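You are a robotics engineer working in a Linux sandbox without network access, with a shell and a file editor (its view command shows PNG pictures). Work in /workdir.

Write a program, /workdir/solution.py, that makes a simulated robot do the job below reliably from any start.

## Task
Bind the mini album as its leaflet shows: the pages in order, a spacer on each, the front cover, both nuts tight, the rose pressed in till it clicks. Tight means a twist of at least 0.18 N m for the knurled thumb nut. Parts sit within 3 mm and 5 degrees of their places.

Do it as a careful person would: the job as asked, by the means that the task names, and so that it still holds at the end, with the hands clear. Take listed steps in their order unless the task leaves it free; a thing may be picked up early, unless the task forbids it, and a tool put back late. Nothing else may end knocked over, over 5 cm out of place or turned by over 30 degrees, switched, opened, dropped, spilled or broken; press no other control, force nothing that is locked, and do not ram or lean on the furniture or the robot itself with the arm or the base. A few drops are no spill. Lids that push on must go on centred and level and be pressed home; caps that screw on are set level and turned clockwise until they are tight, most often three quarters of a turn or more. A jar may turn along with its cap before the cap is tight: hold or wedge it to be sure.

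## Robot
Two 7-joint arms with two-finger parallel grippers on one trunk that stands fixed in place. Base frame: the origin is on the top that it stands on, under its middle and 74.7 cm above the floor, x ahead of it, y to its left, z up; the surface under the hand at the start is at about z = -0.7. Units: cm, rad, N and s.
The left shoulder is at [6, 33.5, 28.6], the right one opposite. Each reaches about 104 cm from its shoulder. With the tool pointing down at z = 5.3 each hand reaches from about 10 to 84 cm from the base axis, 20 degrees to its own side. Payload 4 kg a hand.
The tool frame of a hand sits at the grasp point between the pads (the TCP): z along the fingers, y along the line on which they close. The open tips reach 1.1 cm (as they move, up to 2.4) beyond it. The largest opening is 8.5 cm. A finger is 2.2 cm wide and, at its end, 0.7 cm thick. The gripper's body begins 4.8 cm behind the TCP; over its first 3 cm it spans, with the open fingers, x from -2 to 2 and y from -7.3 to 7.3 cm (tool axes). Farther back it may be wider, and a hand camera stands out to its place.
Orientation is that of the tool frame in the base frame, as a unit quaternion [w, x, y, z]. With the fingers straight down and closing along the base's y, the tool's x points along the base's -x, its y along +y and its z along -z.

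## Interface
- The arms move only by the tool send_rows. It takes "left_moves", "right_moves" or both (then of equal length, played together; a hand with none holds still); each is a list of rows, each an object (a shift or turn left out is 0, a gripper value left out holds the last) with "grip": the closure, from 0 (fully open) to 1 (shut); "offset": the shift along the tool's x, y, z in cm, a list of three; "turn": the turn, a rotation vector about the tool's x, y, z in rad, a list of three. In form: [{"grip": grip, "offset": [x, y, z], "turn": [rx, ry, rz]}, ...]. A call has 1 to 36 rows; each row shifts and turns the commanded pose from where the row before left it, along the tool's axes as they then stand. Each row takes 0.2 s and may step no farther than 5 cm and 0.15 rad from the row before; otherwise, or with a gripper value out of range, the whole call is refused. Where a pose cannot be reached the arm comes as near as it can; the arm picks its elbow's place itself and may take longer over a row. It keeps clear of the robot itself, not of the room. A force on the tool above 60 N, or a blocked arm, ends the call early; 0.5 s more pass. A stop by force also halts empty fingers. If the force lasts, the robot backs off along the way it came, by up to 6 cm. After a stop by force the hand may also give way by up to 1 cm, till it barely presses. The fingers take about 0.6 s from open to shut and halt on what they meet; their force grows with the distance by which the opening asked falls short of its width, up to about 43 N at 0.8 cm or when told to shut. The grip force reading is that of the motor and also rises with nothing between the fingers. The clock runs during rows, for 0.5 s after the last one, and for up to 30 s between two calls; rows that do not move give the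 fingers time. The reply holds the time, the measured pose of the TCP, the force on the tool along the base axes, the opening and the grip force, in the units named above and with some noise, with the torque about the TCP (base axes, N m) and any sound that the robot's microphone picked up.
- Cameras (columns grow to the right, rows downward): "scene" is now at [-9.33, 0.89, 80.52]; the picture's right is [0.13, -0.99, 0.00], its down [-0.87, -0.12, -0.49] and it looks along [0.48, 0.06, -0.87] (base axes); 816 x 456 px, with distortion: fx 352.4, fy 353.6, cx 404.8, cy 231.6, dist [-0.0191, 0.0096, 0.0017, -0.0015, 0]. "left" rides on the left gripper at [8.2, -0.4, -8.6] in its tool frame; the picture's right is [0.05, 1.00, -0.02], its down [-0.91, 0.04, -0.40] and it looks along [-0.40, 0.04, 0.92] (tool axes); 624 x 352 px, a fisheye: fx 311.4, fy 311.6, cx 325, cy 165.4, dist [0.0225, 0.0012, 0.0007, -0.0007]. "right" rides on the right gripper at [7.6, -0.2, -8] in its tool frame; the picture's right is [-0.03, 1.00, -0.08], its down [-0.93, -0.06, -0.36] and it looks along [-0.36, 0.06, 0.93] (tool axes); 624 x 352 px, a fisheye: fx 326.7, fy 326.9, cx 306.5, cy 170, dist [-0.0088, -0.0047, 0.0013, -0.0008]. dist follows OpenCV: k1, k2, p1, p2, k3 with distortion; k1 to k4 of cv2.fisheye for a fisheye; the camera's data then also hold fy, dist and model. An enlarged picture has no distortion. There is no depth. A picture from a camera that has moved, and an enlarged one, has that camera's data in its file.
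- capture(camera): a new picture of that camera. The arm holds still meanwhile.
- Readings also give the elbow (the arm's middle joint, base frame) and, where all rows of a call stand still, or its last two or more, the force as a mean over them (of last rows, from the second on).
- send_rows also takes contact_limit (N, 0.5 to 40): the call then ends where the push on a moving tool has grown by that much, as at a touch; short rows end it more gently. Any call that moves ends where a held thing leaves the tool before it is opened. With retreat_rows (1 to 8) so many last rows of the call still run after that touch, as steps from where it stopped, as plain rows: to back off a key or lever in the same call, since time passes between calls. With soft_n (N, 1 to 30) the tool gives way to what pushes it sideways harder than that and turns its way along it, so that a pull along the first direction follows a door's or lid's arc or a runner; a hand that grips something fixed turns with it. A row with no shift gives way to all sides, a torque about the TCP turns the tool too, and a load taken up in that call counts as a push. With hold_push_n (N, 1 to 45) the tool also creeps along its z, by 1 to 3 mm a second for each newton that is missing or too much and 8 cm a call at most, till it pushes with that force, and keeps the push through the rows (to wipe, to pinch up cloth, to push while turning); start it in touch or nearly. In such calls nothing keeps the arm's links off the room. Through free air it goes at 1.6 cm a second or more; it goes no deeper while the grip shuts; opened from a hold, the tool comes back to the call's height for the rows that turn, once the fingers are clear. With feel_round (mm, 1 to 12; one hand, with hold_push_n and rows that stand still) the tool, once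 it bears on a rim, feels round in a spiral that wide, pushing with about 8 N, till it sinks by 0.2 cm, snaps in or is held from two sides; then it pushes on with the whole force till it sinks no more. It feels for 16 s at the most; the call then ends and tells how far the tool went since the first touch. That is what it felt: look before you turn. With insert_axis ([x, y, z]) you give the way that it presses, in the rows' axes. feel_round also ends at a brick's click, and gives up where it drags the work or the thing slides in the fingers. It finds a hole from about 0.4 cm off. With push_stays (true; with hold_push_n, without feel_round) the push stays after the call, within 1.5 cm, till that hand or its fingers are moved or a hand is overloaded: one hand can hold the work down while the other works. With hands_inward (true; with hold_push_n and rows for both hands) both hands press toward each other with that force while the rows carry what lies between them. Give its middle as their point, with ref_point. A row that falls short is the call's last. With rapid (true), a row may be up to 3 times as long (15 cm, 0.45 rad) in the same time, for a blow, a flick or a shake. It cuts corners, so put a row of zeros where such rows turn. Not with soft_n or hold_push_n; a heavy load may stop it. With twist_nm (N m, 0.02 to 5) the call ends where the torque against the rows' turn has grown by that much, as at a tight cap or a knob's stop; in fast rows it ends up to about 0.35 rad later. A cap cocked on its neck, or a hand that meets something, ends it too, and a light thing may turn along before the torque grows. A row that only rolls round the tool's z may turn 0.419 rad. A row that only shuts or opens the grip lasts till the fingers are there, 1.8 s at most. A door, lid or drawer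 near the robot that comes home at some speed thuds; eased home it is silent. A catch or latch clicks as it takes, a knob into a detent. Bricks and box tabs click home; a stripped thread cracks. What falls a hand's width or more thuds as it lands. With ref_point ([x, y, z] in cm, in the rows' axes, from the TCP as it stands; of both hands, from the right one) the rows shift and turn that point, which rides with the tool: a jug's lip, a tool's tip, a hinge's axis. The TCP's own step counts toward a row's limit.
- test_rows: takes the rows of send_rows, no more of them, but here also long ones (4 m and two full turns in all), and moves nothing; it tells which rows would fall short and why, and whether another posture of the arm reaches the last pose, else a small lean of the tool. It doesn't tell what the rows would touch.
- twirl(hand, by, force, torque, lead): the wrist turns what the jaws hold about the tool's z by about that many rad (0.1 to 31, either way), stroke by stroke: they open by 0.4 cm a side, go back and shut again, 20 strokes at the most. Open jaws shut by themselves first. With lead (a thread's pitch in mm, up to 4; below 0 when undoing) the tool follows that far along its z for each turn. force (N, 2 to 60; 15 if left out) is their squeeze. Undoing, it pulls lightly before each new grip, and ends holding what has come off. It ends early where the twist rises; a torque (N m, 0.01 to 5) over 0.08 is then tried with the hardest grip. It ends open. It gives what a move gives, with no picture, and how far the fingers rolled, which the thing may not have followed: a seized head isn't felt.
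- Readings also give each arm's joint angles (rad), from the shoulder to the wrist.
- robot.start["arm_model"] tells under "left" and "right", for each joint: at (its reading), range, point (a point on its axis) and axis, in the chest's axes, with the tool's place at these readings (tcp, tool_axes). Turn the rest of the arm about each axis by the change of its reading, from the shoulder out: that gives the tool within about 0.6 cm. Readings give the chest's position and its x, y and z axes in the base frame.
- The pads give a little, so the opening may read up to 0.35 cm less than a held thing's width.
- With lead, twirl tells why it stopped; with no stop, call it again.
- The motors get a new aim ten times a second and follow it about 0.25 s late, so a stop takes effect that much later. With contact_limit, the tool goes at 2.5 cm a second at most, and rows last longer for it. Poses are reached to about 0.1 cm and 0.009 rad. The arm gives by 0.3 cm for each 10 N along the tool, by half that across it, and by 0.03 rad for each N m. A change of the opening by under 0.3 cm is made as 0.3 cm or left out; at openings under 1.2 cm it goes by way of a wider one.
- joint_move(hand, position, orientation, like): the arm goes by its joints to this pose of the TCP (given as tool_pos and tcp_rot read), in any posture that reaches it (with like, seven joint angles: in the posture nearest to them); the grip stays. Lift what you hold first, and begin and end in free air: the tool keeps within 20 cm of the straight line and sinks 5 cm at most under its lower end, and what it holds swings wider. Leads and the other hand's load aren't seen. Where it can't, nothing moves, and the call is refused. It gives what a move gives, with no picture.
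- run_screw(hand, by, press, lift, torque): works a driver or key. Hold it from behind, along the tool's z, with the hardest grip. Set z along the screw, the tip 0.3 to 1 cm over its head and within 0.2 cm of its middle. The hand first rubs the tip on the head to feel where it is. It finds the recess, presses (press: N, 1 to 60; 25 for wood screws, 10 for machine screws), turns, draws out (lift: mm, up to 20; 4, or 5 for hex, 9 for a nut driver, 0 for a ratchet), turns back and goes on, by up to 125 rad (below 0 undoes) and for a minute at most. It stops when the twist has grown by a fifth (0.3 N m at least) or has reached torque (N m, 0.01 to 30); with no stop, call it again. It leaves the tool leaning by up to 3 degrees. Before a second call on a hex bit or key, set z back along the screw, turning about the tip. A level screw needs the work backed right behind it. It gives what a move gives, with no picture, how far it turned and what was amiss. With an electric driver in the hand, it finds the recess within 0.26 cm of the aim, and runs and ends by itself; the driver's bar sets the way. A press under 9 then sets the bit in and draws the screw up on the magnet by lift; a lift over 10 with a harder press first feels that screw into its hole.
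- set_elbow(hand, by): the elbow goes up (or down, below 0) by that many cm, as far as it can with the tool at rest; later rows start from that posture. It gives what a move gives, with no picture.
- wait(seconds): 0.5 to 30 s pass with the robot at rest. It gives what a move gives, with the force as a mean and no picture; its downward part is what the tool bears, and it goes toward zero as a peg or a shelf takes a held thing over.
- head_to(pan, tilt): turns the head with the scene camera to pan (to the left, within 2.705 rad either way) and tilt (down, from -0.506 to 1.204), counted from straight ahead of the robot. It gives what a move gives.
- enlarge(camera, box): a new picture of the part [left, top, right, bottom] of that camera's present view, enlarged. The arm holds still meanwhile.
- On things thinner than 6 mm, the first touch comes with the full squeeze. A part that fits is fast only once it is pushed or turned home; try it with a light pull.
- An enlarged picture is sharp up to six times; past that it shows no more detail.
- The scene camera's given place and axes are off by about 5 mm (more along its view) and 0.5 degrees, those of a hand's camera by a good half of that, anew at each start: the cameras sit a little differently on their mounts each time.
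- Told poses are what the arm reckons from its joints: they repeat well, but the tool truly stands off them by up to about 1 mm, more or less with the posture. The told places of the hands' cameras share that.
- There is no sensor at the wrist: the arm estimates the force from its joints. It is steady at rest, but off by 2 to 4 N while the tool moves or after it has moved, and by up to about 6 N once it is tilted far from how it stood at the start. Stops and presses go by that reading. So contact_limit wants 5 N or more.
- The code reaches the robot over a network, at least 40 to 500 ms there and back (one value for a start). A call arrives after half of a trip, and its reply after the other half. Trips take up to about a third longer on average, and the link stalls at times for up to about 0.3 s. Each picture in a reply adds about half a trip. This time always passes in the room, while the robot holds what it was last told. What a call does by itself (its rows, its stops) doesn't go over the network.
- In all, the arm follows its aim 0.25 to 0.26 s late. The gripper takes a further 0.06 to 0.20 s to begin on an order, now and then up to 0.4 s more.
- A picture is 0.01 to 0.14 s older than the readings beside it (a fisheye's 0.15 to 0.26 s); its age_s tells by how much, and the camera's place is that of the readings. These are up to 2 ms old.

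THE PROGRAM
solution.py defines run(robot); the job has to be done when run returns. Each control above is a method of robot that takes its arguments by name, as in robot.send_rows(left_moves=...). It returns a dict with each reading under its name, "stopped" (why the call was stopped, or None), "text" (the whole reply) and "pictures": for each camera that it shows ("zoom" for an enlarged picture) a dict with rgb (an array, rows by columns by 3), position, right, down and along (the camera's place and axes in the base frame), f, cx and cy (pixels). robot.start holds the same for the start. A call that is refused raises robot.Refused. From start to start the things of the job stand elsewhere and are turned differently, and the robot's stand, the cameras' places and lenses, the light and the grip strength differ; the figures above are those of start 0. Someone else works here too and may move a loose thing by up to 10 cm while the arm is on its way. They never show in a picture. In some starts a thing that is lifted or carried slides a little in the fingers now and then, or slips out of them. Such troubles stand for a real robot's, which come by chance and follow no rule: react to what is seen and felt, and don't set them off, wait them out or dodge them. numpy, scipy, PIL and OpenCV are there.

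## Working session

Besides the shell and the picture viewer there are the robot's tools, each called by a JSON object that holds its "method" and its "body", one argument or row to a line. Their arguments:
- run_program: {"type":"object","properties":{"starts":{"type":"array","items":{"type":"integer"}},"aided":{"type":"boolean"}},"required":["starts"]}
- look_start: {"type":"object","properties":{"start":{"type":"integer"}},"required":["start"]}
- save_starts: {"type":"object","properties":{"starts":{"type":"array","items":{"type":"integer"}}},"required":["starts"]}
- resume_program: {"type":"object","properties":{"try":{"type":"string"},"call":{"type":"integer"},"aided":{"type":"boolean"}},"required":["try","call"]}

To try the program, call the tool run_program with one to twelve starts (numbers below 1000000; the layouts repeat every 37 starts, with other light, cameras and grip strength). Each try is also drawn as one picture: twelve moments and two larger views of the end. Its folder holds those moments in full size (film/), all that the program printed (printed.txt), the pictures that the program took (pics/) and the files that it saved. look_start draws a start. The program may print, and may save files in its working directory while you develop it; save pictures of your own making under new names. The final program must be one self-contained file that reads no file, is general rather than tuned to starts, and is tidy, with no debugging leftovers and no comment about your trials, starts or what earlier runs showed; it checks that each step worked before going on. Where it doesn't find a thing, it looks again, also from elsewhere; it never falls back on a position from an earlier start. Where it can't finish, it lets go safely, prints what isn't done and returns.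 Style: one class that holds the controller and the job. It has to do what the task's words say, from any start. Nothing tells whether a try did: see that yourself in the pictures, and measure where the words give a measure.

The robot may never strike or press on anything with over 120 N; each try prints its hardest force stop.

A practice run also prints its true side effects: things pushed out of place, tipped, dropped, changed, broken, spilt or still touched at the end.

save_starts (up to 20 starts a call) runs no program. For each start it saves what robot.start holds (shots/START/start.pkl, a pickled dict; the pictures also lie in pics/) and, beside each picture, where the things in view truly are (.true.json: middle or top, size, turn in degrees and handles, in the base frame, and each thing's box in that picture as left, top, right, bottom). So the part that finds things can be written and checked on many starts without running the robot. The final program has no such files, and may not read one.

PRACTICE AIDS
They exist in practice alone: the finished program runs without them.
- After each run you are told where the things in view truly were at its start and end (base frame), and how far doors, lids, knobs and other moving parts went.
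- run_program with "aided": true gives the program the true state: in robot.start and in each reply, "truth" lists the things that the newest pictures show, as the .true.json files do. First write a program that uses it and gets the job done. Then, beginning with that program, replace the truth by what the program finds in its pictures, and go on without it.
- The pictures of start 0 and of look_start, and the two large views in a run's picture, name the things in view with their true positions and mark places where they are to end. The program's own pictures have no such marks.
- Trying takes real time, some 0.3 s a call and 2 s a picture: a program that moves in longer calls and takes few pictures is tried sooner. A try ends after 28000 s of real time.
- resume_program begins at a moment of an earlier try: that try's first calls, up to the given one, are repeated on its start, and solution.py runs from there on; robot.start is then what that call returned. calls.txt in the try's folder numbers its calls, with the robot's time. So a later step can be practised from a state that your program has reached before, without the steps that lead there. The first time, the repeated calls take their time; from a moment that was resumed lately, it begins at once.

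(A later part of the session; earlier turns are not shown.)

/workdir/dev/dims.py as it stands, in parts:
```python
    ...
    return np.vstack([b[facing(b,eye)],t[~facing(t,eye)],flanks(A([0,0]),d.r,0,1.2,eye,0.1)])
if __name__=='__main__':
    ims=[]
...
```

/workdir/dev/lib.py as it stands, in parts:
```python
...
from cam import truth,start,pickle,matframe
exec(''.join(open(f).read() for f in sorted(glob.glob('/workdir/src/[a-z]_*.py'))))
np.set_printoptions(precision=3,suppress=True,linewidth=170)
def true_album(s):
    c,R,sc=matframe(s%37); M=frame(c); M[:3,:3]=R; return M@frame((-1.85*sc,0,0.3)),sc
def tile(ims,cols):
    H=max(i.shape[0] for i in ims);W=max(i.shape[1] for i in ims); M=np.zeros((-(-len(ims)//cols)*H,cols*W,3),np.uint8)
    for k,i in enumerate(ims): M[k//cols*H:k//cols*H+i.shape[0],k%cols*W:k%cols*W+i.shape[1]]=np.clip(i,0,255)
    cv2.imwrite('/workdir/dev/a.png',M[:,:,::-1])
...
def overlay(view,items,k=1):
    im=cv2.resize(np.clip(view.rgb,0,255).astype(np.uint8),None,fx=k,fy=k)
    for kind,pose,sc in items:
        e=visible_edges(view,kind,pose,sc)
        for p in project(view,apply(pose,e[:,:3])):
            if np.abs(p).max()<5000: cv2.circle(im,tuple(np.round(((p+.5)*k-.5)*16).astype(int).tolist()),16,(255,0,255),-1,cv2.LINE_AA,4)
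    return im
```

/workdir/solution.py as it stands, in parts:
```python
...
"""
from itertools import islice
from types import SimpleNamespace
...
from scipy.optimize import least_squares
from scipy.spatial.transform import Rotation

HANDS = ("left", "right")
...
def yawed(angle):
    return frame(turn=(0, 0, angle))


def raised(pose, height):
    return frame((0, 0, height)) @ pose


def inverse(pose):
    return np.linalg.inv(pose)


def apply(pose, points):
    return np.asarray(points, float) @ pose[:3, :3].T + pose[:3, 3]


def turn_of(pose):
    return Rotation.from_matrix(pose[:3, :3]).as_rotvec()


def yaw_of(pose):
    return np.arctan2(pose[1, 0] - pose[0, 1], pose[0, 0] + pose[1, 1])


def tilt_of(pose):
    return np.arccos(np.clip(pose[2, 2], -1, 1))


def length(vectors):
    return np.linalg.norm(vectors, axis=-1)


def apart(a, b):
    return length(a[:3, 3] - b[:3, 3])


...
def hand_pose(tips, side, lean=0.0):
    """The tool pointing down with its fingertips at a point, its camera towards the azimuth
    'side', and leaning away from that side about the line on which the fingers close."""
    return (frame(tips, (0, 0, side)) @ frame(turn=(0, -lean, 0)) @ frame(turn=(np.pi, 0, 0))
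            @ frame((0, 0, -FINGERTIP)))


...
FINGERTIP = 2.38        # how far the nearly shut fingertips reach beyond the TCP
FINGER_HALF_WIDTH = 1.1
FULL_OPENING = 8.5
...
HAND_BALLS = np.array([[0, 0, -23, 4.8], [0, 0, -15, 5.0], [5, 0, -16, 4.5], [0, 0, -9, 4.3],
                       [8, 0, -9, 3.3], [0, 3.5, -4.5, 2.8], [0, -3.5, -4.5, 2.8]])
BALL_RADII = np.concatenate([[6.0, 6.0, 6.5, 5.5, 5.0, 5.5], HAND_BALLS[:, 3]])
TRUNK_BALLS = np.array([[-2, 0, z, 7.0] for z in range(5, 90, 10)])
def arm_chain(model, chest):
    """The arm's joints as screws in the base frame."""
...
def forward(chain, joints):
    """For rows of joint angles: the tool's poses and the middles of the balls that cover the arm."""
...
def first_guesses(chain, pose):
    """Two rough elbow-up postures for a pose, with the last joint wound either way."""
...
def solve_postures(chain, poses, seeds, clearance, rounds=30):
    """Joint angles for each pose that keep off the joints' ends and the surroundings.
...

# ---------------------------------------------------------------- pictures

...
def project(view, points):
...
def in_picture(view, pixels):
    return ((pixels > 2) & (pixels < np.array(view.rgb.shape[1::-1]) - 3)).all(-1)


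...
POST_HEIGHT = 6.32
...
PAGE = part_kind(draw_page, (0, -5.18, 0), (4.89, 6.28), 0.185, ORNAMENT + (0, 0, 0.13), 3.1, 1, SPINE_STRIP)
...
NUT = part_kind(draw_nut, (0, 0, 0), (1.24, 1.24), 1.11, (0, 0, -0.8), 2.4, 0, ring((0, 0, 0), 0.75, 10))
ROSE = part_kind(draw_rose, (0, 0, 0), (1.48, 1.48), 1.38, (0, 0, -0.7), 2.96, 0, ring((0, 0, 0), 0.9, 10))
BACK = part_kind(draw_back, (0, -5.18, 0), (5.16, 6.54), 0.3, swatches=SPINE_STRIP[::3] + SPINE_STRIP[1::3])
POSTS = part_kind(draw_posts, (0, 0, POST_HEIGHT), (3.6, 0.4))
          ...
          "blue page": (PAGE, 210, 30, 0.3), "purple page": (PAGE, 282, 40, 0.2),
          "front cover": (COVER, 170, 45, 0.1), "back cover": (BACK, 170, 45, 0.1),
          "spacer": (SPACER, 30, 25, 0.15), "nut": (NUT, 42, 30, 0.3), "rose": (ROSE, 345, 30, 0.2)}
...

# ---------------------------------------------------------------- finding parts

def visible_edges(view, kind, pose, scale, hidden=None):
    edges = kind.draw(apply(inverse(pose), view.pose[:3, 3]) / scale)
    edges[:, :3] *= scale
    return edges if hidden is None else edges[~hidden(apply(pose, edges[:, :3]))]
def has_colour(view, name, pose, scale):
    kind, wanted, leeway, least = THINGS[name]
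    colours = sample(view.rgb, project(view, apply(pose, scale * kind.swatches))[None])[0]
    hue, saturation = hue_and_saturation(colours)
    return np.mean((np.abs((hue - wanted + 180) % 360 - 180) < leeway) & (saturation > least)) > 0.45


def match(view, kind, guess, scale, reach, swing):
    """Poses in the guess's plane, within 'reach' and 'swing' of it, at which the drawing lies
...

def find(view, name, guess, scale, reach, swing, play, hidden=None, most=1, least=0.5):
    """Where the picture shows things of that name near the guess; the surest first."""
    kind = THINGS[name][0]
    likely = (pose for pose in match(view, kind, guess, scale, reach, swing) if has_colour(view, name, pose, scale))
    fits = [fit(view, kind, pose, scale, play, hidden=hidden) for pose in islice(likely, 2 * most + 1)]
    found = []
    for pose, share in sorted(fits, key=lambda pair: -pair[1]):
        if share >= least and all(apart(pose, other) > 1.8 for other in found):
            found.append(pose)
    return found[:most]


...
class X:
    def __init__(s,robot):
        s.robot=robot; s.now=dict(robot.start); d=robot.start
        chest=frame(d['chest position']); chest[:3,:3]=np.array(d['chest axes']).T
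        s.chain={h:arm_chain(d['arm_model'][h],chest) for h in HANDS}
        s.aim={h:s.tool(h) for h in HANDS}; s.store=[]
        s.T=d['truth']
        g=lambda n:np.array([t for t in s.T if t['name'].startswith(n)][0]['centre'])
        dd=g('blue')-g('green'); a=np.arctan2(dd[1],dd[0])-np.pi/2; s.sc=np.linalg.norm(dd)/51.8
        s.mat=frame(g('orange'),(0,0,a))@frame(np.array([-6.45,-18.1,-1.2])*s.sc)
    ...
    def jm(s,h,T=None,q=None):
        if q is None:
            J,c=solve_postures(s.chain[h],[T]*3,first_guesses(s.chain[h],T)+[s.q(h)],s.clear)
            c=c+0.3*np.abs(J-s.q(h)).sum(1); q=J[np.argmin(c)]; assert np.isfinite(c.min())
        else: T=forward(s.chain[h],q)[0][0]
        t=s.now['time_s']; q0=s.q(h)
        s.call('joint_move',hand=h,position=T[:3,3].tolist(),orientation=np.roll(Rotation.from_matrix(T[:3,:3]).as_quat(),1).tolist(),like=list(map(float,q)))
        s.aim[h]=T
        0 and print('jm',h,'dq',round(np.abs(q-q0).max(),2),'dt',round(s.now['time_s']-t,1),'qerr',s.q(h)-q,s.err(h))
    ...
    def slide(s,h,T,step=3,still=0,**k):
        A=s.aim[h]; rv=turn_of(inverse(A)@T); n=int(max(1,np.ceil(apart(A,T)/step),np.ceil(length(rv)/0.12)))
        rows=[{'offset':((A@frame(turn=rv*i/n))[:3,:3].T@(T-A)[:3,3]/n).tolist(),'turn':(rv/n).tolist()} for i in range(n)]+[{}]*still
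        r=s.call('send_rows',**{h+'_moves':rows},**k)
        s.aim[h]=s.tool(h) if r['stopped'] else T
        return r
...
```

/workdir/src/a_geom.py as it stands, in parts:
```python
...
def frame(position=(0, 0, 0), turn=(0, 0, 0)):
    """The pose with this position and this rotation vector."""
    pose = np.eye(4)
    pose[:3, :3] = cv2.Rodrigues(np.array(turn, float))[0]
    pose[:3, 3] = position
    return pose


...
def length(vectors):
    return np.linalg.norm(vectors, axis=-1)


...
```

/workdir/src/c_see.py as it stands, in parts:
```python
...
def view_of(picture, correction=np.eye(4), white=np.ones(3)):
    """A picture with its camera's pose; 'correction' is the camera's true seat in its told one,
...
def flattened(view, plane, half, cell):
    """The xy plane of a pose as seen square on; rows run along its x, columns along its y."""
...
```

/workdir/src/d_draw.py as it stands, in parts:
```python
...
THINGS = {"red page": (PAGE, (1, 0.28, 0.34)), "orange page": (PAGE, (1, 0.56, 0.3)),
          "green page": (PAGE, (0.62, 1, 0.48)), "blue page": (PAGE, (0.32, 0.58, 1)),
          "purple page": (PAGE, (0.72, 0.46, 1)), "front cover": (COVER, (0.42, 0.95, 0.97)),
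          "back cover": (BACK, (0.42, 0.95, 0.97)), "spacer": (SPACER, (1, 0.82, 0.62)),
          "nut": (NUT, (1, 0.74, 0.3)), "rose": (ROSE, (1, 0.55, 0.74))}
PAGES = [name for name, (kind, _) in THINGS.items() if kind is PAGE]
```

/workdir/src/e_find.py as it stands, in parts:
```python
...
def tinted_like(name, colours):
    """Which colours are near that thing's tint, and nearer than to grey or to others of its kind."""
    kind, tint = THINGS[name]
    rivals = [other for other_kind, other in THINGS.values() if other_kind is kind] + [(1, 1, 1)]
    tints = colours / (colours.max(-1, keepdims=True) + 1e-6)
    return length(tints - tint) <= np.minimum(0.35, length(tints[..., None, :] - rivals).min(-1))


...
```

View /workdir/dev/a.png

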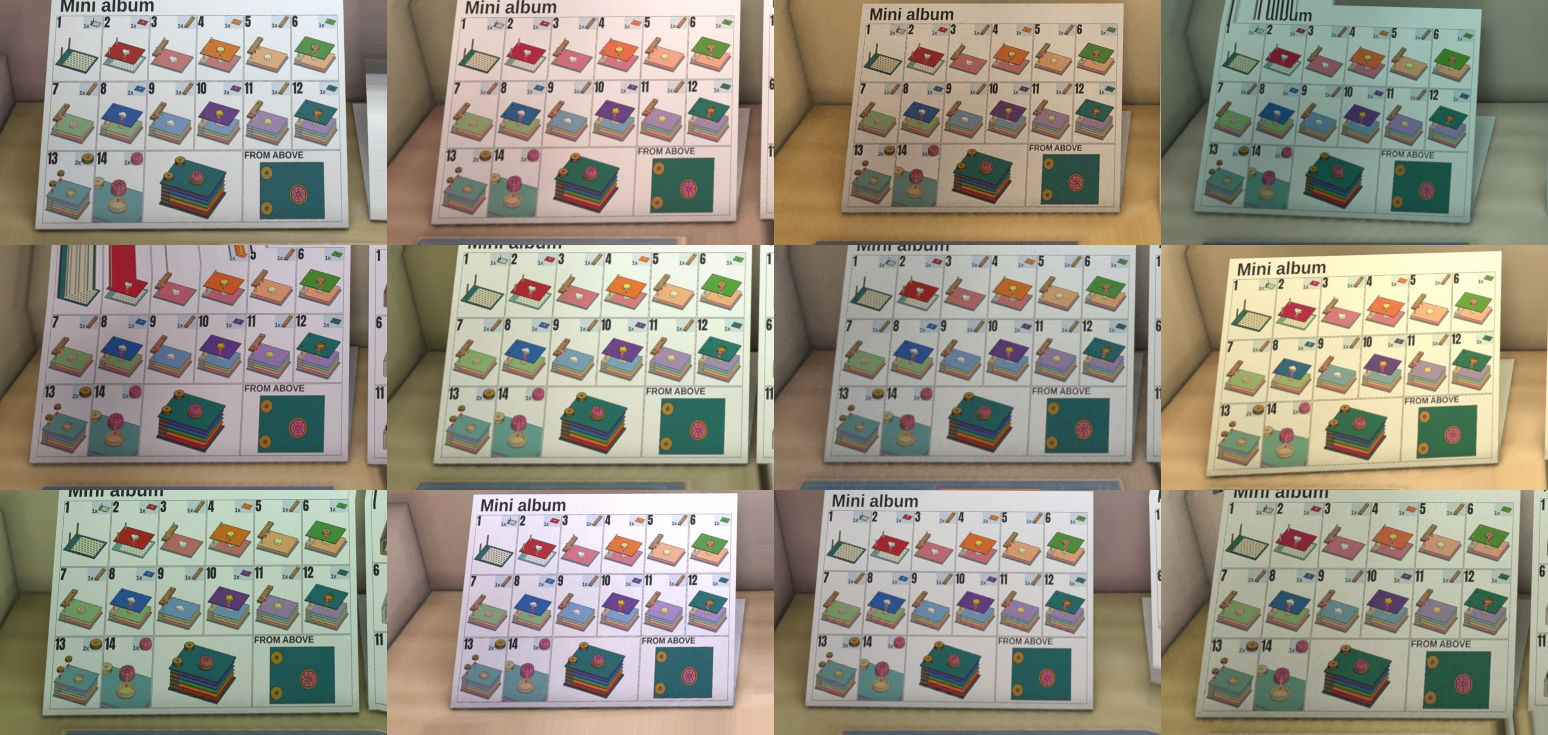

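```bash
cd /workdir && cat > dev/f5.py <<'E'
exec(open('/workdir/dev/lib.py').read())
for s in [3, 5, 9, 13, 21, 30, 31, 19, 1, 28, 29, 0]:
    st=pickle.load(open(f'runs/009_start{s}/store.pkl','rb'))
    A,sc=true_album(s)
    w=view_of(st[3][2])
    pl=A@frame((18.3,24,-1),(0,0.32-np.pi/2,0))@frame((20,0,0))
    cell=0.15
    flat=flattened(w,pl,(12,28),cell)
    paper=cv2.blur(cv2.dilate(flat,np.ones((31,31))),(31,31))
    col=flat/(paper+1); t=col/col.max(-1,keepdims=True)
    out=''
    for n in PAGES:
        L=cv2.GaussianBlur(tinted_like(n,col)*(1-t.min(-1))**2*np.exp(-(length(t-THINGS[n][1])/0.3)**2),(0,0),1.2/cell)
        k=np.unravel_index(L.argmax(),L.shape); m=L.max()
        pk=(L==cv2.dilate(L,np.ones((9,9)))); second=np.sort(L[pk])[-2]
        out+=' %s (%4.1f,%4.1f) %.2f/%.2f'%(n[:3],k[0]*cell,k[1]*cell,m,second/m)
    print('%2d'%s,out)
E
python3 dev/f5.py
```

```text
 3  red (16.1,37.5) 0.20/0.01 ora (16.2,24.1) 0.25/0.06 gre (16.5,10.9) 0.09/0.00 blu ( 7.3,37.9) 0.18/0.00 pur ( 7.3,24.3) 0.07/0.02
 5  red (15.8,34.8) 0.20/0.01 ora (16.2,21.9) 0.19/0.08 gre (16.5, 9.0) 0.13/0.03 blu ( 7.5,35.7) 0.15/0.00 pur ( 7.6,22.5) 0.09/0.01
 9  red (14.8,33.1) 0.17/0.01 ora (15.1,21.1) 0.22/0.07 gre (15.3, 9.2) 0.09/0.01 blu ( 7.0,33.8) 0.12/0.00 pur ( 7.2,21.4) 0.05/0.04
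13  red (14.8,39.3) 0.23/0.01 ora (14.8,27.4) 0.23/0.13 gre (14.7,15.6) 0.14/0.14 blu ( 7.0,40.4) 0.21/0.00 pur ( 6.8,28.3) 0.11/0.08
21  red (21.3,37.6) 0.46/0.03 ora (18.1,23.6) 0.29/0.55 gre (18.6,10.2) 0.16/0.16 blu ( 9.2,37.8) 0.25/0.08 pur ( 9.3,23.8) 0.14/0.07
30  red (16.8,34.9) 0.25/0.07 ora (17.1,21.6) 0.28/0.18 gre (17.4, 8.2) 0.15/0.09 blu ( 8.2,35.9) 0.21/0.00 pur ( 8.4,22.2) 0.11/0.02
31  red (16.9,35.1) 0.21/0.00 ora (17.1,22.1) 0.28/0.18 gre (17.4, 9.2) 0.12/0.09 blu ( 8.7,36.1) 0.18/0.00 pur ( 8.5,22.8) 0.09/0.12
19  red (13.5,36.9) 0.16/0.01 ora (14.1,24.3) 0.16/0.04 gre (14.5,12.0) 0.12/0.09 blu ( 5.4,37.8) 0.11/0.00 pur ( 5.8,24.9) 0.06/0.01
 1  red (16.8,36.0) 0.25/0.09 ora (17.1,22.5) 0.31/0.15 gre (17.6, 9.3) 0.13/0.12 blu ( 8.1,36.6) 0.23/0.00 pur ( 8.2,22.8) 0.11/0.17
28  red (14.4,34.8) 0.20/0.01 ora (14.7,22.5) 0.21/0.09 gre (15.0,10.5) 0.09/0.06 blu ( 6.5,35.5) 0.18/0.00 pur ( 6.6,22.9) 0.09/0.02
29  red (15.3,37.4) 0.22/0.01 ora (15.3,25.2) 0.27/0.14 gre (15.6,12.9) 0.13/0.11 blu ( 7.3,37.9) 0.20/0.00 pur ( 7.2,25.5) 0.10/0.02
 0  red (15.9,36.3) 0.20/0.06 ora (16.2,22.6) 0.18/0.11 gre (16.5, 9.2) 0.14/0.04 blu ( 7.2,37.4) 0.16/0.00 pur ( 7.2,23.4) 0.09/0.01
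```

```bash
cd /workdir && cat > dev/ed.py <<'E'
import glob
def sub(a,b,count=1):
    fs=[f for f in glob.glob('/workdir/src/*.py') if a in open(f).read()]
    assert len(fs)==1,(fs,a)
    s=open(fs[0]).read(); assert count is None or s.count(a)==count,(s.count(a),a); open(fs[0],'w').write(s.replace(a,b))
def redef(head,new):
    "replaces the function or method that starts with head"
    fs=[f for f in glob.glob('/workdir/src/*.py') if head in open(f).read()]
    assert len(fs)==1,(fs,head)
    L=open(fs[0]).read().split('\n'); I=[i for i,l in enumerate(L) if head in l]; assert len(I)==1,head; i=I[0]
    ind=len(L[i])-len(L[i].lstrip()); j=i+1
    while j<len(L) and (not L[j].strip() or len(L[j])-len(L[j].lstrip())>ind): j+=1
    if new.strip():
        while not L[j-1].strip(): j-=1
        L[i:j]=new.strip('\n').split('\n')
    else: del L[i:j]
    open(fs[0],'w').write('\n'.join(L))
E
python3 - <<'E'
exec(open('dev/ed.py').read())
sub("[8, 0, -9, 3.3], [0, 3.5, -4.5, 2.8], [0, -3.5, -4.5, 2.8]])","[8, 0, -9, 3.3], [0, 0, -5.5, 2.3], [0, 3.5, -4.5, 2.8], [0, -3.5, -4.5, 2.8]])")
redef("def find(view",'''
def find(view, name, guess, scale, reach, swing, play, hidden=None, most=1):
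    """Where the picture shows things of that name near the guess; the surest first."""
    kind = THINGS[name][0]
    likely = (pose for pose in match(view, kind, guess, scale, reach, swing) if has_colour(view, name, pose, scale))
    fits = [fit(view, kind, pose, scale, play, hidden=hidden) for pose in islice(likely, 2 * most + 1)]
    found = []
    for pose, share in sorted(fits, key=lambda pair: -pair[1]):
        if share >= SURE and all(apart(pose, other) > 1.8 for other in found):
            found.append(pose)
    return found[:most]


def behind_fingers(view, tool, opening):
    """A test of which points the gripper hides from its own camera."""
    eye = apply(inverse(tool), view.pose[:3, 3])

    def hidden(points):
        points = apply(inverse(tool), points)
        covered = np.zeros(len(points), bool)
        for x in (-1.25, 0, 1.25):
            share = (eye[0] - x) / np.maximum(eye[0] - points[:, 0], 1e-3)
            _, y, z = (eye + share[:, None] * (points - eye)).T
            up, out = FINGERTIP - z, np.abs(y) - opening / 2
            covered |= (share < 1.02) & (up > -0.1) & (out > -0.1) & (out < 1.1 + 0.2 * up ** 2)
        return covered | ~in_picture(view, project(view, apply(tool, points)))

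    return hidden


def paper_white(view, album, scale):
    paper = flattened(view, album @ frame((0, -6.2 * scale, 0)), 3.5, 0.1)
    return np.percentile(paper.reshape(-1, 3), 70, axis=0)


def calibration(sightings, scale):
    """From each hand's views of the back cover and its pose in each: how the hand's camera truly
    sits, where the album is for that hand, and the album's scale."""
    marks = np.array([(x, y, 0) for x in (-4.6, 4.6) for y in (-11.2, -6, -1.2)] + [(0, 0, POST_HEIGHT)])
    seen = [[project(view, apply(pose, scale * marks)) for view, pose in sightings[hand]] for hand in HANDS]

    def unpacked(values):
        rows = dict(zip(HANDS, values[1:].reshape(2, 4, 3)))
        return ({hand: frame(*rows[hand][:2]) for hand in HANDS},
                {hand: sightings[hand][0][1] @ frame(*rows[hand][2:]) for hand in HANDS}, scale + values[0])

    def misses(values):
        corrections, albums, new_scale = unpacked(values)
        errors = [0.02 * values[1:].reshape(2, 4, 3)[:, 0].ravel()]
        for hand, pixels in zip(HANDS, seen):
            for (view, _), wanted in zip(sightings[hand], pixels):
                pose = view.pose @ inverse(view.told @ corrections[hand]) @ albums[hand]
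                errors.append((project(view, apply(pose, new_scale * marks)) - wanted).ravel() * 20 / view.focal[0])
        return np.concatenate(errors)

    return unpacked(least_squares(misses, np.zeros(25), loss="soft_l1", f_scale=0.05).x)


def page_order(view, sheet):
    """The pages in the order in which a leaflet in that plane adds them; None if it shows no such steps.

    The leaflet draws each page in full colour in the step that adds it, and pale from then on."""
    cell = 0.15
    flat = flattened(view, sheet, (12, 28), cell)
    colours = (flat + 1) / (cv2.blur(cv2.dilate(flat, np.ones((31, 31))), (31, 31)) + 1)
    tints = colours / colours.max(-1, keepdims=True)
    places = {}
    for name in PAGES:
        likeness = (1 - tints.min(-1)) ** 2 * np.exp(-(length(tints - THINGS[name][1]) / 0.3) ** 2)
        likeness = cv2.GaussianBlur(likeness * tinted_like(name, colours), (0, 0), 1.2 / cell)
        if likeness.max() < 0.02:
            return None
        places[name] = cell * np.array(np.unravel_index(likeness.argmax(), likeness.shape))
    if min(length(a - b) for a, b in combinations(places.values(), 2)) < 5:
        return None
    top = max(up for up, _ in places.values())
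    return sorted(PAGES, key=lambda name: (round((top - places[name][0]) / 8.5), -places[name][1]))
''')
sub("from itertools import islice","from itertools import combinations, islice, product")
sub("# ---------------------------------------------------------------- finding parts\n","# ---------------------------------------------------------------- finding parts\n\nSURE = 0.74             # the share of a drawing that has to show in a picture\n\n")
E
cat > src/f_job.py <<'E'
# ---------------------------------------------------------------- the job

PARKED = (0.2, 0, 0, 1.25, 0, 1.7)      # the first six joints of an arm that is out of the way
CLEAR_HEIGHT = 9.0                      # fingertips this far above the back cover carry a part over the posts
LEAFLET_FOOT, LEAFLET_LEAN, LEAFLET_TOP = 17.0, 0.32, 29.0
SIDE_WALLS, BACK_WALL = 57.5, 38.0


class Trouble(Exception):
    """A step didn't work out."""


class AlbumBinder:
    def __init__(self, robot):
        self.robot = robot
        self.now = dict(robot.start)
        chest = frame(self.now["chest position"])
        chest[:3, :3] = np.array(self.now["chest axes"]).T
        self.chains = {hand: arm_chain(self.now["arm_model"][hand], chest) for hand in HANDS}
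        self.lenses = {camera: view_of(picture) for camera, picture in self.now["pictures"].items()}
        self.mounts = {hand: inverse(self.tool(hand)) @ self.lenses[hand].told for hand in HANDS}
        self.corrections = {camera: np.eye(4) for camera in self.lenses}
        self.whites = {camera: np.ones(3) for camera in self.lenses}
        self.hand = None        # the hand at work; the other one is parked
        self.aim = None         # its commanded pose
        self.load = None        # what it holds
        self.bench = None       # the middle of the back cover
        self.albums = {}        # the back cover's pose as each hand reckons it
        self.scale = 1.035

    # ------------------------------------------------------------ readings and pictures

    def call(self, control, **arguments):
        try:
            reply = getattr(self.robot, control)(**arguments)
        except self.robot.Refused as refusal:
            raise Trouble(f"{control} was refused: {refusal}") from refusal
        self.now.update(reply)
        return reply

    def tool(self, hand=None):
        hand = hand or self.hand
        turn = Rotation.from_quat(np.roll(self.now[f"{hand}_tcp_rot"], -1)).as_rotvec()
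        return frame(self.now[f"{hand}_tool_pos"], turn)

    def joints(self, hand=None):
        return np.array(self.now[f"{hand or self.hand}_joint angles"])

    def opening(self):
        return self.now[f"{self.hand}_width"]

    def seat_pose(self, seat, hand=None):
        return self.albums[hand or self.hand] @ frame(self.scale * np.array(seat))

    def look(self, camera, plane, half):
        """An enlarged picture of the patch that spans 'half' about a pose."""
        lens = self.lenses[camera]
        if camera in HANDS:
            self.call("wait", seconds=0.5)
            lens.pose = self.tool(camera) @ self.mounts[camera]
        half = np.broadcast_to(half, 2)
        pixels = project(lens, apply(plane, [(*(half * signs), 0) for signs in product((-1, 0, 1), repeat=2)]))
        size = np.array(lens.rgb.shape[1::-1])
        low = np.clip(pixels.min(0), 0, size - 40)
        box = [int(value) for value in (*low, *np.clip(pixels.max(0), low + 40, size))]
        picture = self.call("enlarge", camera=camera, box=box)["pictures"]["zoom"]
        view = view_of(picture, self.corrections[camera], self.whites[camera])
        view.hidden = behind_fingers(view, self.tool(), self.opening()) if camera in HANDS else None
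        return view

    def turn_head(self, point):
        for _ in range(2):
            x, y, z = point - self.lenses["scene"].pose[:3, 3]
        self.call("head_to", pan=float(np.arctan2(y, x)), tilt=float(min(1.2, np.arctan2(-z, np.hypot(x, y)))))
        self.lenses["scene"] = view_of(self.call("capture", camera="scene")["pictures"]["scene"])

    # ------------------------------------------------------------ moving

    def clearance(self, hand):
        """A measure of how far that arm's balls are from the room and the rest of the robot."""
        other = self.chains[HANDS[hand == "left"]]
        fixed = [*TRUNK_BALLS, *np.column_stack([forward(other, [*PARKED, 0])[1][0], BALL_RADII]),
                 *((*chain.points[1, :2], z, 6.5) for chain in self.chains.values() for z in (4, 12, 20, 29))]
        fixed += [(*apply(album, self.scale * (hole + (0, 0, POST_HEIGHT))), 0)
                  for hole in HOLES for album in self.albums.values()]
        fixed, to_bench = np.array(fixed), inverse(self.bench)

        def gaps(balls):
            x, y, z = np.moveaxis(apply(to_bench, balls), -1, 0)
            leaflets = np.maximum((LEAFLET_FOOT - x) * np.cos(LEAFLET_LEAN) + z * np.sin(LEAFLET_LEAN), z - LEAFLET_TOP)
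            robot = (cdist(balls.reshape(-1, 3), fixed[:, :3]) - fixed[:, 3]).min(1).reshape(x.shape)
            return np.min([SIDE_WALLS - np.abs(y), BACK_WALL - x, z - 1, leaflets, robot], 0) - BALL_RADII

        return gaps

    def cleared(self, pose):
        """The tool's pose raised, if need be, till it can pass over everything on the bench."""
        return raised(pose, max(0, self.bench[2, 3] + CLEAR_HEIGHT - apply(pose, (0, 0, FINGERTIP))[2]))

    def postures(self, hand, poses):
        """For each pose, two postures from which the tool can come down on it, and their strain."""
        chain, gaps = self.chains[hand], self.clearance(hand)
        seeds = [seed for pose in poses for seed in first_guesses(chain, pose)]
        low, low_strain = solve_postures(chain, np.repeat(poses, 2, 0), seeds, gaps)
        high, strain = solve_postures(chain, np.repeat([self.cleared(pose) for pose in poses], 2, 0), low, gaps, 8)
        return high.reshape(-1, 2, 7), (low_strain + strain).reshape(-1, 2) / 2

    def route(self, start, goal, depth=3):
        """Postures by which the arm gets from one to another, touching nothing and keeping its height."""
        chain, gaps = self.chains[self.hand], self.clearance(self.hand)
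        path = np.linspace(start, goal, 21)
        tools, balls = forward(chain, path)
        tips = tools[:, :3, 3] + FINGERTIP * tools[:, :3, 2]
        room = gaps(balls).min(1)
        ends = tips[[0, -1], 2]
        free = room.min() > min(2, room[0] - 0.4, room[-1] - 0.4)
        high = tips[:, 2].min() > min(*ends, self.bench[2, 3] + CLEAR_HEIGHT) - 0.6
        if free and high and (depth == 0 or tips[:, 2].max() < ends.max() + 3):
            return [goal]
        if depth == 0:
            return None
        straight = frame((tips[0] + tips[-1]) / 2 - tips[10]) @ tools[10]
        detours = sorted(product((0, 6, -6, 12, -12), (0, 6, -6), (0, 5, 12)), key=length)
        vias, strain = solve_postures(chain, [frame(detour) @ straight for detour in detours],
                                      [path[10]] * len(detours), gaps, 15)
        cost = strain + length(detours)
        for via in vias[[i for i in np.argsort(cost)[:3] if np.isfinite(cost[i])]]:
            first = self.route(start, via, depth - 1)
            second = first and self.route(via, goal, depth - 1)
            if second:
                return first + second
        return [goal] if free and high else None

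    def swing(self, joints, pose=None):
        pose = forward(self.chains[self.hand], joints)[0][0] if pose is None else pose
        reply = self.call("joint_move", hand=self.hand, position=pose[:3, 3].tolist(), like=list(map(float, joints)),
                          orientation=np.roll(Rotation.from_matrix(pose[:3, :3]).as_quat(), 1).tolist())
        self.arrived(reply, pose)
        if reply["stopped"]:
            raise Trouble(f"the {self.hand} arm was stopped: {reply['stopped']}")

    def arrived(self, reply, pose):
        self.aim = self.tool() if reply["stopped"] else pose
        if self.load and self.opening() < self.load.width - 0.6:
            raise Trouble(f"the {self.load.name} has slipped out of the fingers")

    def travel(self, hand, joints, pose=None):
        if hand != self.hand:
            self.park()
            self.hand = hand
        route = self.route(self.joints(), np.array(joints))
        if not route:
            raise Trouble(f"the {hand} arm has no free way")
        for via in route[:-1]:
            self.swing(via)
        self.swing(joints, pose)

    def park(self):
        if self.hand:
            self.travel(self.hand, [*PARKED, np.clip(self.joints()[6], -2.5, 2.5)])
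            self.hand = None

    def go_over(self, poses, hands=HANDS):
        """Brings a hand over the pose that is easiest to reach, and gives that pose."""
        choices = []
        for hand in hands:
            joints, strain = self.postures(hand, poses)
            cost = strain + 2 * np.abs(joints - self.joints(hand)).max(-1)
            best = np.unravel_index(cost.argmin(), cost.shape)
            choices.append((cost[best], hand, joints[best], poses[best[0]]))
        cost, hand, joints, pose = min(choices, key=lambda choice: choice[0])
        if not np.isfinite(cost):
            raise Trouble("a place is out of reach")
        self.travel(hand, joints, self.cleared(pose))
        return pose

    def slide(self, pose, step=2.0, **options):
        """Moves the tool in a straight line; tells whether it went all the way."""
        turn = turn_of(inverse(self.aim) @ pose)
        count = int(np.clip(np.ceil(max(apart(self.aim, pose) / step, length(turn) / 0.1)), 1, 36))
        shift = (pose - self.aim)[:3, 3] / count
        rows = [{"offset": (shift @ (self.aim @ frame(turn=turn * i / count))[:3, :3]).tolist(),
                 "turn": (turn / count).tolist()} for i in range(count)]
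        reply = self.call("send_rows", **{f"{self.hand}_moves": rows}, **options)
        self.arrived(reply, pose)
        return not reply["stopped"]

    def lower(self, depth, limit=7):
        """Lowers the tool by that much or till it touches; gives by how much it fell short."""
        goal = raised(self.aim, -depth)
        self.slide(goal, min(0.4, 0.1 + abs(depth) / 12), contact_limit=limit)
        return self.aim[2, 3] - goal[2, 3]

    def open_to(self, opening):
        grip = float(np.clip(1 - opening / FULL_OPENING, 0, 1))
        self.call("send_rows", **{f"{self.hand}_moves": [{"grip": grip}]})

    # ------------------------------------------------------------ getting to know the bench

    def find_album(self):
        for self.hand in HANDS:
            self.swing([*PARKED, np.clip(self.joints()[6], -2.5, 2.5)])
        self.hand = None
        for x, y in product((33, 50), (0, 25, -25)):
            patch = frame((x, y, 0.5))
            self.turn_head(patch[:3, 3])
            view = self.look("scene", patch, (17, 27))
            for album in find(view, "back cover", patch @ frame(-BACK.middle), self.scale, (13, 22), 0.6, (2, 3, 0.003, 0.1)):
                eye = view.pose[:3, 3]
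                ratio = (eye[2] - patch[2, 3]) / (eye[2] - album[2, 3])
                self.whites["scene"] = paper_white(view, album, self.scale)
                self.scale *= ratio
                album = frame(eye + ratio * (album[:3, 3] - eye), (0, 0, yaw_of(album)))
                self.albums = dict.fromkeys(HANDS, album)
                self.bench = album @ frame(self.scale * BACK.middle)
                return
        raise Trouble("the back cover isn't to be seen")

    def read_leaflet(self):
        for side in (24, -24, 12, 36, 0):
            sheet = self.bench @ frame((LEAFLET_FOOT + 1.3, side, -1), (0, LEAFLET_LEAN - np.pi / 2, 0)) @ frame((20, 0, 0))
            self.turn_head(sheet[:3, 3])
            order = page_order(self.look("scene", sheet, (12, 28)), sheet)
            if order:
                self.turn_head(self.bench[:3, 3])
                return order
        raise Trouble("the leaflet can't be read")

    def calibrate(self):
        """Looks at the back cover's dotted paper from all round with each hand."""
        stations = [(-1.2, 0, 0, 0, 10), (0, 0, 2, 6, 12), (0, 0, -3, -6, 12), (0, 0, -5, 3, 18),
                    (0, 0, 4, -3, 18), (0, 0.3, 0, 0, 9.5), (0, -0.25, 0, 0, 10), (1.2, 0, 0, 0, 10)]
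        sightings = {hand: [] for hand in HANDS}
        for hand in HANDS:
            towards = self.bench[:3, 3] - self.chains[hand].points[1]
            side = np.arctan2(towards[1], towards[0]) + 1.3
            for turn, lean, x, y, z in stations:
                tips = self.bench[:3, 3] + apply(yawed(side + turn), (x - z * np.tan(lean), y, z))
                try:
                    self.go_over([hand_pose(tips, side + turn, lean)], [hand])
                except Trouble:
                    continue
                view = self.look(hand, self.bench, 9.5)
                sightings[hand] += [(view, pose) for pose in
                                    find(view, "back cover", self.albums[hand], self.scale, 3, 0.05, (1, 1, 0.03, 0.05), view.hidden)]
            if len(sightings[hand]) < 5:
                raise Trouble(f"the {hand} hand's camera doesn't make out the back cover")
            self.whites[hand] = np.mean([paper_white(view, pose, self.scale) for view, pose in sightings[hand]], 0)
        corrections, self.albums, self.scale = calibration(sightings, self.scale)
        self.corrections.update(corrections)
        self.albums = {hand: frame(album[:3, 3], (0, 0, yaw_of(album))) for hand, album in self.albums.items()}
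        self.bench = self.seat_pose(BACK.middle)

    # ------------------------------------------------------------ fetching a part

    def lying(self, kind, x, y):
        """The pose of a part that lies at that place of the bench."""
        height = kind.thickness - BACK.thickness + (0.7 if kind.symmetry == 1 else 0)
        return self.bench @ frame((x, y, self.scale * height)) @ frame(-self.scale * kind.middle)

    def search(self, name):
        """Yields lists of places at which such things seem to lie: as the head sees them, then the hands."""
        kind = THINGS[name][0]
        most = 1 if kind.symmetry == 1 else 5
        for y in (30, -30, 0) if kind is PAGE else (0, 30, -30) if kind is ROSE else (-30, 0, 30):
            self.park()
            view = self.look("scene", self.bench @ frame((0, y, 0)), (20, 24))
            yield find(view, name, self.lying(kind, 0, y), self.scale, (19, 22), np.pi, (1, 1, 0.01, 0.1), most=most)
        shoulders = np.array([chain.points[1] for chain in self.chains.values()])
        spots = [self.lying(kind, x, y) for x in (-8, 6) for y in (-40, -20, 0, 20, 40)]
        for spot in sorted(spots, key=lambda spot: length(shoulders[int(kind is not PAGE)] - spot[:3, 3])):
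            middle = apply(spot, self.scale * kind.middle)
            try:
                self.go_over([hand_pose(middle + (0, 0, 20), side) for side in np.arange(8) * np.pi / 4])
            except Trouble:
                continue
            self.open_to(FULL_OPENING)
            view = self.look(self.hand, frame(middle), 17)
            yield find(view, name, spot, self.scale, 15, np.pi, (1, 1, 0.05, 0.1), most=most)

    def plan_grasp(self, kind, poses, seat):
        """The easiest way to take one of the things at these poses and set it on its seat."""
        sides = {1: [(np.pi / 2, 0), (0, 8), (np.pi, 8)], 2: [(0, 0), (np.pi, 0)],
                 0: [(side, 0) for side in np.arange(8) * np.pi / 4]}[kind.symmetry]
        turns = {1: [0], 2: [0, np.pi], 0: np.arange(4) * np.pi / 2 if kind is NUT else [0]}[kind.symmetry]
        best = SimpleNamespace(cost=np.inf)
        for lean in (0, 0.15, -0.15, 0.3, -0.3, 0.45, -0.45, 0.6, -0.6):
            lean_cost = 60 * abs(lean)
            if best.cost < lean_cost:
                break
            for hand, (side, side_cost) in product(HANDS, sides):
                corner = (np.clip(1.6 * lean, -0.7, 0.7), 0, FINGER_HALF_WIDTH * abs(np.sin(lean)))
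                grasp = hand_pose(self.scale * kind.grip + apply(yawed(side), corner), side, lean)
                goals = [self.seat_pose(seat, hand) @ yawed(turn) for turn in turns]
                joints, strain = self.postures(hand, [pose @ grasp for pose in (*poses, *goals)])
                picks, places = np.split(joints.reshape(-1, 7), [2 * len(poses)])
                pick_strain, place_strain = np.split(strain.ravel(), [2 * len(poses)])
                cost = (lean_cost + side_cost + (pick_strain + np.abs(picks - self.joints(hand)).max(1))[:, None]
                        + place_strain + 2 * np.abs(picks[:, None] - places).max(2))
                i, j = np.unravel_index(cost.argmin(), cost.shape)
                if cost[i, j] < best.cost:
                    best = SimpleNamespace(cost=cost[i, j], hand=hand, grasp=grasp, pose=poses[i // 2], joints=picks[i],
                                           turn=turns[j // 2], lean=lean, side=side)
        if not np.isfinite(best.cost):
            raise Trouble("it lies out of reach")
        return best

    def look_at(self, name, guess, reach, swing, play):
        """The pose of the thing of that name that the hand's camera sees nearest to the guess, or None."""
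        kind = THINGS[name][0]
        self.view = self.look(self.hand, guess @ frame(self.scale * kind.middle), self.scale * kind.half + reach)
        found = find(self.view, name, guess, self.scale, reach, swing, play, self.view.hidden, 1 + (kind.symmetry != 1))
        return min(found, key=lambda pose: apart(pose, guess), default=None)

    def approach(self, name, seat):
        """Brings a hand over a loose thing of that name; gives the plan of the grasp."""
        kind = THINGS[name][0]
        for poses in self.search(name):
            for _ in range(3):
                if not poses:
                    break
                plan = self.plan_grasp(kind, poses, seat)
                self.travel(plan.hand, plan.joints, self.cleared(plan.pose @ plan.grasp))
                self.open_to(FULL_OPENING)
                seen = self.look_at(name, plan.pose, 3, 0.2, (1, 1, 0.05 if kind.symmetry else 0.005, 0.1))
                if seen is None:
                    raise Trouble(f"the {name} isn't where it was seen")
                if apart(seen, plan.pose) < 2:
                    plan.pose = seen
                    return plan
                poses = [seen]
        raise Trouble(f"no {name} is to be seen")

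    def pick_up(self, name, plan):
        kind = THINGS[name][0]
        width = self.scale * kind.width
        if tilt_of(plan.pose) < 0.03:
            plan.pose = levelled(plan.pose, self.scale * kind.grip)
        grasp = plan.pose @ plan.grasp
        self.open_to(width + (1.4 if kind.symmetry == 1 else 0.8))
        self.slide(raised(grasp, 2))
        short = self.lower(2, 6)
        if short > 0.25:
            raise Trouble(f"the fingers met something above the {name}")
        if short > 0:
            self.slide(raised(self.aim, 0.1))
        self.open_to(0)
        self.load = SimpleNamespace(name=name, kind=kind, width=self.opening(), hold=inverse(self.tool()) @ plan.pose,
                                    home=plan.pose, turn=plan.turn)
        if abs(self.opening() - width) > (1.2 if kind is PAGE else 0.5):
            raise Trouble(f"the fingers didn't get the {name}")
        self.slide(self.cleared(self.aim), 1.0)

    # ------------------------------------------------------------ putting a part in

    def held_pose(self, reach=1.0):
        """Looks how the load sits in the fingers, and gives its pose."""
        load = self.load
        play = (0.3, 0.15, 0.08, 0.1) if load.kind.symmetry else (0.3, 0.02, 0.01, 0.001)
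        pose = self.look_at(load.name, self.tool() @ load.hold, reach, 0.4, play)
        if pose is None:
            raise Trouble(f"the {load.name} doesn't sit in the fingers as it should")
        load.hold = inverse(self.tool()) @ pose
        return pose

    def line_up(self, goal, within):
        """Moves the load till it is seen at the goal."""
        marks = self.scale * HOLES * bool(self.load.kind.symmetry)
        self.slide(goal @ inverse(self.load.hold), 1.0)
        for _ in range(5):
            pose = self.held_pose()
            if length((apply(pose, marks) - apply(goal, marks))[:, :2]).max() < within and tilt_of(pose) < 0.02:
                break
            self.slide(goal @ inverse(pose) @ self.aim)

    def thread(self, seat):
        """Brings the load over the posts and lowers it till they are through its holes."""
        kind = self.load.kind
        touching = (*seat[:2], POST_HEIGHT + kind.thickness)
        over = raised(self.seat_pose(touching) @ yawed(self.load.turn), 1.5) @ inverse(self.load.hold)
        camera = over[:3, 0] * (1, 1, 0) / length(over[:2, 0])
        aside = -2.5 * camera - bool(kind.symmetry) * 3.0 * abs(camera @ self.bench[:3, 0]) * self.bench[:3, 1]
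        self.go_over([frame(aside) @ over], [self.hand])
        self.held_pose()
        album = self.albums[self.hand]
        view = self.look(self.hand, self.seat_pose((*seat[:2], POST_HEIGHT - 0.5)), (4.3, 1.2) if kind.symmetry else 1.5)
        posts, share = fit(view, POSTS, album, self.scale, (0.1, 0.02, 0.001, 0.005), (0.15, 0.1, 0.05), view.hidden)
        goal = (posts if share > 0.5 else album) @ frame(self.scale * np.array(touching), (0, 0, self.load.turn))
        self.slide(raised(goal, 1.2) @ inverse(self.load.hold), 1.0)
        for _ in range(4):
            self.line_up(raised(goal, 0.35), 0.05)
            if kind is NUT:
                return
            self.lower(0.35 + 0.7)
            pose = self.held_pose()
            if apply(pose, self.scale * HOLES)[:, 2].max() < goal[2, 3] - 0.4:
                return
            self.slide(raised(self.aim, 1.5))
        raise Trouble(f"the {self.load.name} doesn't go onto the posts")

    def release(self):
        width, self.load = self.load.width, None
        self.open_to(width + 1.0)
        self.slide(self.cleared(raised(self.aim, 4)))

    def lay_in(self, name, seat):
        self.pick_up(name, self.approach(name, seat))
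        self.thread(seat)
        depth = (self.tool() @ self.load.hold - self.seat_pose(seat))[2, 3]
        self.lower(depth + 0.03, 10)
        self.release()

    def is_seated(self, name, seat):
        goal = self.seat_pose(seat)
        self.open_to(FULL_OPENING)
        pose = self.look_at(name, goal, 1, 0.1, (0.5, 0.5, 0.1, 0.1))
        return pose is not None and apart(pose, goal) < 0.25 and length(turn_of(inverse(goal) @ pose)) < 0.06
E
python3 - <<'E'
exec(open('/workdir/dev/ed.py').read())
sub("from scipy.spatial.transform","from scipy.spatial.distance import cdist\nfrom scipy.spatial.transform")
sub("def length(vectors):",'''def levelled(pose, point=(0, 0, 0)):
    """The pose with its tilt taken out, about a point of its own."""
    return frame(apply(pose, point), (0, 0, yaw_of(pose))) @ frame(-np.array(point))


def length(vectors):''')
sub('''        for _ in range(2):
            x, y, z = point''','''        x, y, z = point''')
E
cat > dev/hook.py <<'E'


# ================= development hooks
import pickle, time, base64, functools
np.set_printoptions(precision=3, suppress=True, linewidth=200)
_LOG = open('log.txt', 'w'); _S = SimpleNamespace(calls=0, pics=0, depth=0, b=None, store=[])
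def log(*a): print('%4d %6.1f' % (_S.calls, _S.b.now['time_s']), ' ' * _S.depth, *a, file=_LOG, flush=True)
def P(p, ref=None):
    if p is None: return 'None'
    if ref is not None: p = inverse(ref) @ p
    return '%s %s' % (np.round(p[:3, 3], 2), np.round(turn_of(p), 3))
def wrap(name, after=None, before=None):
    if not hasattr(AlbumBinder, name): return
    f = getattr(AlbumBinder, name)
    def g(self, *a, **k):
        if before: before(self, *a, **k)
        try: r = f(self, *a, **k)
        except Trouble as t:
            if not getattr(t, 'seen', 0): t.seen = 1; log('TROUBLE in', name, t)
            raise
        if after: after(self, r, *a, **k)
        return r
    setattr(AlbumBinder, name, g)
def _call(self, r, control, **k):
    _S.calls += 1
    ex = [l for l in r['text'].split('\n') if not l.startswith(('left_', 'right_', 'chest', 'head', 'time_s')) and 'joints allow' not in l]
    if ex and control not in ('enlarge', 'capture', 'head_to'): log(control, [e[:230] for e in ex], self.hand and self.now[self.hand + '_ft_force'])
def _look(self, v, camera, *a, **k):
    v.id = _S.pics; _S.pics += 1
    pic = dict(self.now['pictures']['zoom']); cv2.imwrite('v%03d.png' % v.id, pic.pop('rgb')[:, :, ::-1])
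    _S.store.append(dict(pic=pic, camera=camera, corr=self.corrections[camera], white=self.whites[camera], scale=self.scale, call=_S.calls,
                         tool=self.hand and self.tool(), opening=self.hand and self.opening(), fits=[], truth=self.now.get('truth'), albums=dict(self.albums)))
_fit = fit
_KN = {id(v): k for k, v in list(globals().items()) if isinstance(v, SimpleNamespace) and hasattr(v, 'draw')}
def fit(view, kind, pose, *a, **k):
    r = _fit(view, kind, pose, *a, **k)
    _S.store[view.id]['fits'].append((_KN[id(kind)], r[0], float(r[1]), pose))
    if _KN[id(kind)] in ('POSTS',): log('fit v%d' % view.id, _KN[id(kind)], '%.2f' % r[1], P(r[0], pose))
    return r
def shares(): return [round(f[2], 2) for f in _S.store[-1]['fits']]
wrap('call', _call); wrap('look', _look)
wrap('look_at', lambda s, r, name, guess, *a, **k: log('look_at v%d' % (_S.pics - 1), name, shares(), P(r, guess), '| album:', P(r, s.albums[s.hand])))
wrap('plan_grasp', lambda s, r, kind, poses, *a, **k: log('plan', len(poses), r.hand, 'cost %.1f side %.2f lean %.2f turn %.2f' % (r.cost, r.side, r.lean, r.turn), r.joints, P(r.pose)))
wrap('lower', lambda s, r, d, *a, **k: log('lower %.2f short %.2f' % (d, r), s.now[s.hand + '_ft_force'], 'err', (s.tool() - s.aim)[:3, 3]))
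wrap('open_to', lambda s, r, o: o == 0 and log('shut', s.opening(), s.now[s.hand + '_grip_force'], s.now[s.hand + '_ft_force']))
wrap('swing', lambda s, r, q, *a: np.abs(s.joints() - q).max() > 0.1 and log('swing off', s.joints() - q))
wrap('read_leaflet', lambda s, r: log(r))
wrap('find_album', lambda s, r: log('album', P(s.bench), s.scale))
wrap('calibrate', lambda s, r: [log('cal', h, P(s.corrections[h]), P(s.albums[h]), '%.4f' % s.scale, s.whites[h]) for h in HANDS])
def checkpoint(b, tag):
    log('==== checkpoint', tag, 'cpu %.0f' % time.process_time())
    d = {k: v for k, v in b.__dict__.items() if k not in ('robot', 'view', 'now', 'lenses')}
    if b.load: d['load'] = SimpleNamespace(**{**b.load.__dict__, 'kind': None})
    d['now'] = {k: v for k, v in b.now.items() if k not in ('pictures', 'truth')}
    d['lenses'] = {c: SimpleNamespace(**{**l.__dict__, 'rgb': l.rgb[:, :, :0], 'hidden': None}) for c, l in b.lenses.items()}
    pickle.dump(d, open('state_%d.pkl' % _S.calls, 'wb'))
def binder(robot, state=None):
    if state is None: b = AlbumBinder(robot)
    else:
        b = AlbumBinder.__new__(AlbumBinder); b.__dict__.update(pickle.loads(base64.b64decode(state[1]))); b.robot = robot
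        b.now.update(robot.start); _S.calls = state[0]
        if b.load: b.load.kind = THINGS[b.load.name][0]
    _S.b = b
    return b
def run(robot):
    try: experiment(binder(robot, STATE))
    finally: pickle.dump(_S.store, open('store.pkl', 'wb'))
E
cat > dev/mk.py <<'E'
import sys,glob,base64,re
src=''.join(open(f).read() for f in sorted(glob.glob('/workdir/src/[a-z]_*.py')))
if len(sys.argv)>1:
    st='None'
    if len(sys.argv)>2: st=repr((int(re.findall(r'state_(\d+)',sys.argv[2])[0]),base64.b64encode(open(sys.argv[2],'rb').read())))
    src+=open('/workdir/dev/hook.py').read()+'STATE = '+st+'\n'+open(sys.argv[1]).read()
open('/workdir/solution.py','w').write(src); compile(src,'solution.py','exec')
E
cat > dev/e1.py <<'E'
def experiment(b):
    if STATE is None:
        b.find_album(); b.order=b.read_leaflet(); b.calibrate(); b.k=0
    names=[n for p in b.order for n in (p,'spacer')]+['front cover']
    tops=np.cumsum([THINGS[n][0].thickness for n in names])
    for b.k in range(b.k,len(names)):
        checkpoint(b,names[b.k])
        b.lay_in(names[b.k],(0,0,tops[b.k])); log('seated',b.is_seated(names[b.k],(0,0,tops[b.k])))
    checkpoint(b,'end')
E
cat > dev/show.py <<'E'
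exec(open('/workdir/dev/lib.py').read())
def load_view(run,i,st=None):
    st=st or pickle.load(open(run+'/store.pkl','rb')); e=st[i]
    v=view_of({**e['pic'],'rgb':cv2.imread(run+'/v%03d.png'%i)[:,:,::-1]},e['corr'],e['white'])
    if e['camera']!='scene': v.hidden=behind_fingers(v,e['tool'],e['opening'])
    return v,e
if __name__=='__main__' and len(sys.argv)>3:
    run=glob.glob('/workdir/runs/'+sys.argv[1])[-1]; size=int(sys.argv[2]); st=pickle.load(open(run+'/store.pkl','rb')); ims=[]
    for a in sys.argv[3:]:
        v,e=load_view(run,int(a)%len(st),st); F=sorted(e['fits'],key=lambda f:-f[2])[:1]
        im=overlay(v,[(globals()[f[0]],f[1],e['scale']) for f in F]); k=size/im.shape[1]
        im=cv2.resize(im,None,fx=k,fy=k,interpolation=cv2.INTER_AREA); cv2.putText(im,a+' '+' '.join('%.2f'%f[2] for f in F),(3,16),0,.55,(255,255,0),2); ims.append(im)
    tile(ims,min(len(ims),1600//size))
E
python3 dev/mk.py dev/e1.py
```

```text
(no output)
```

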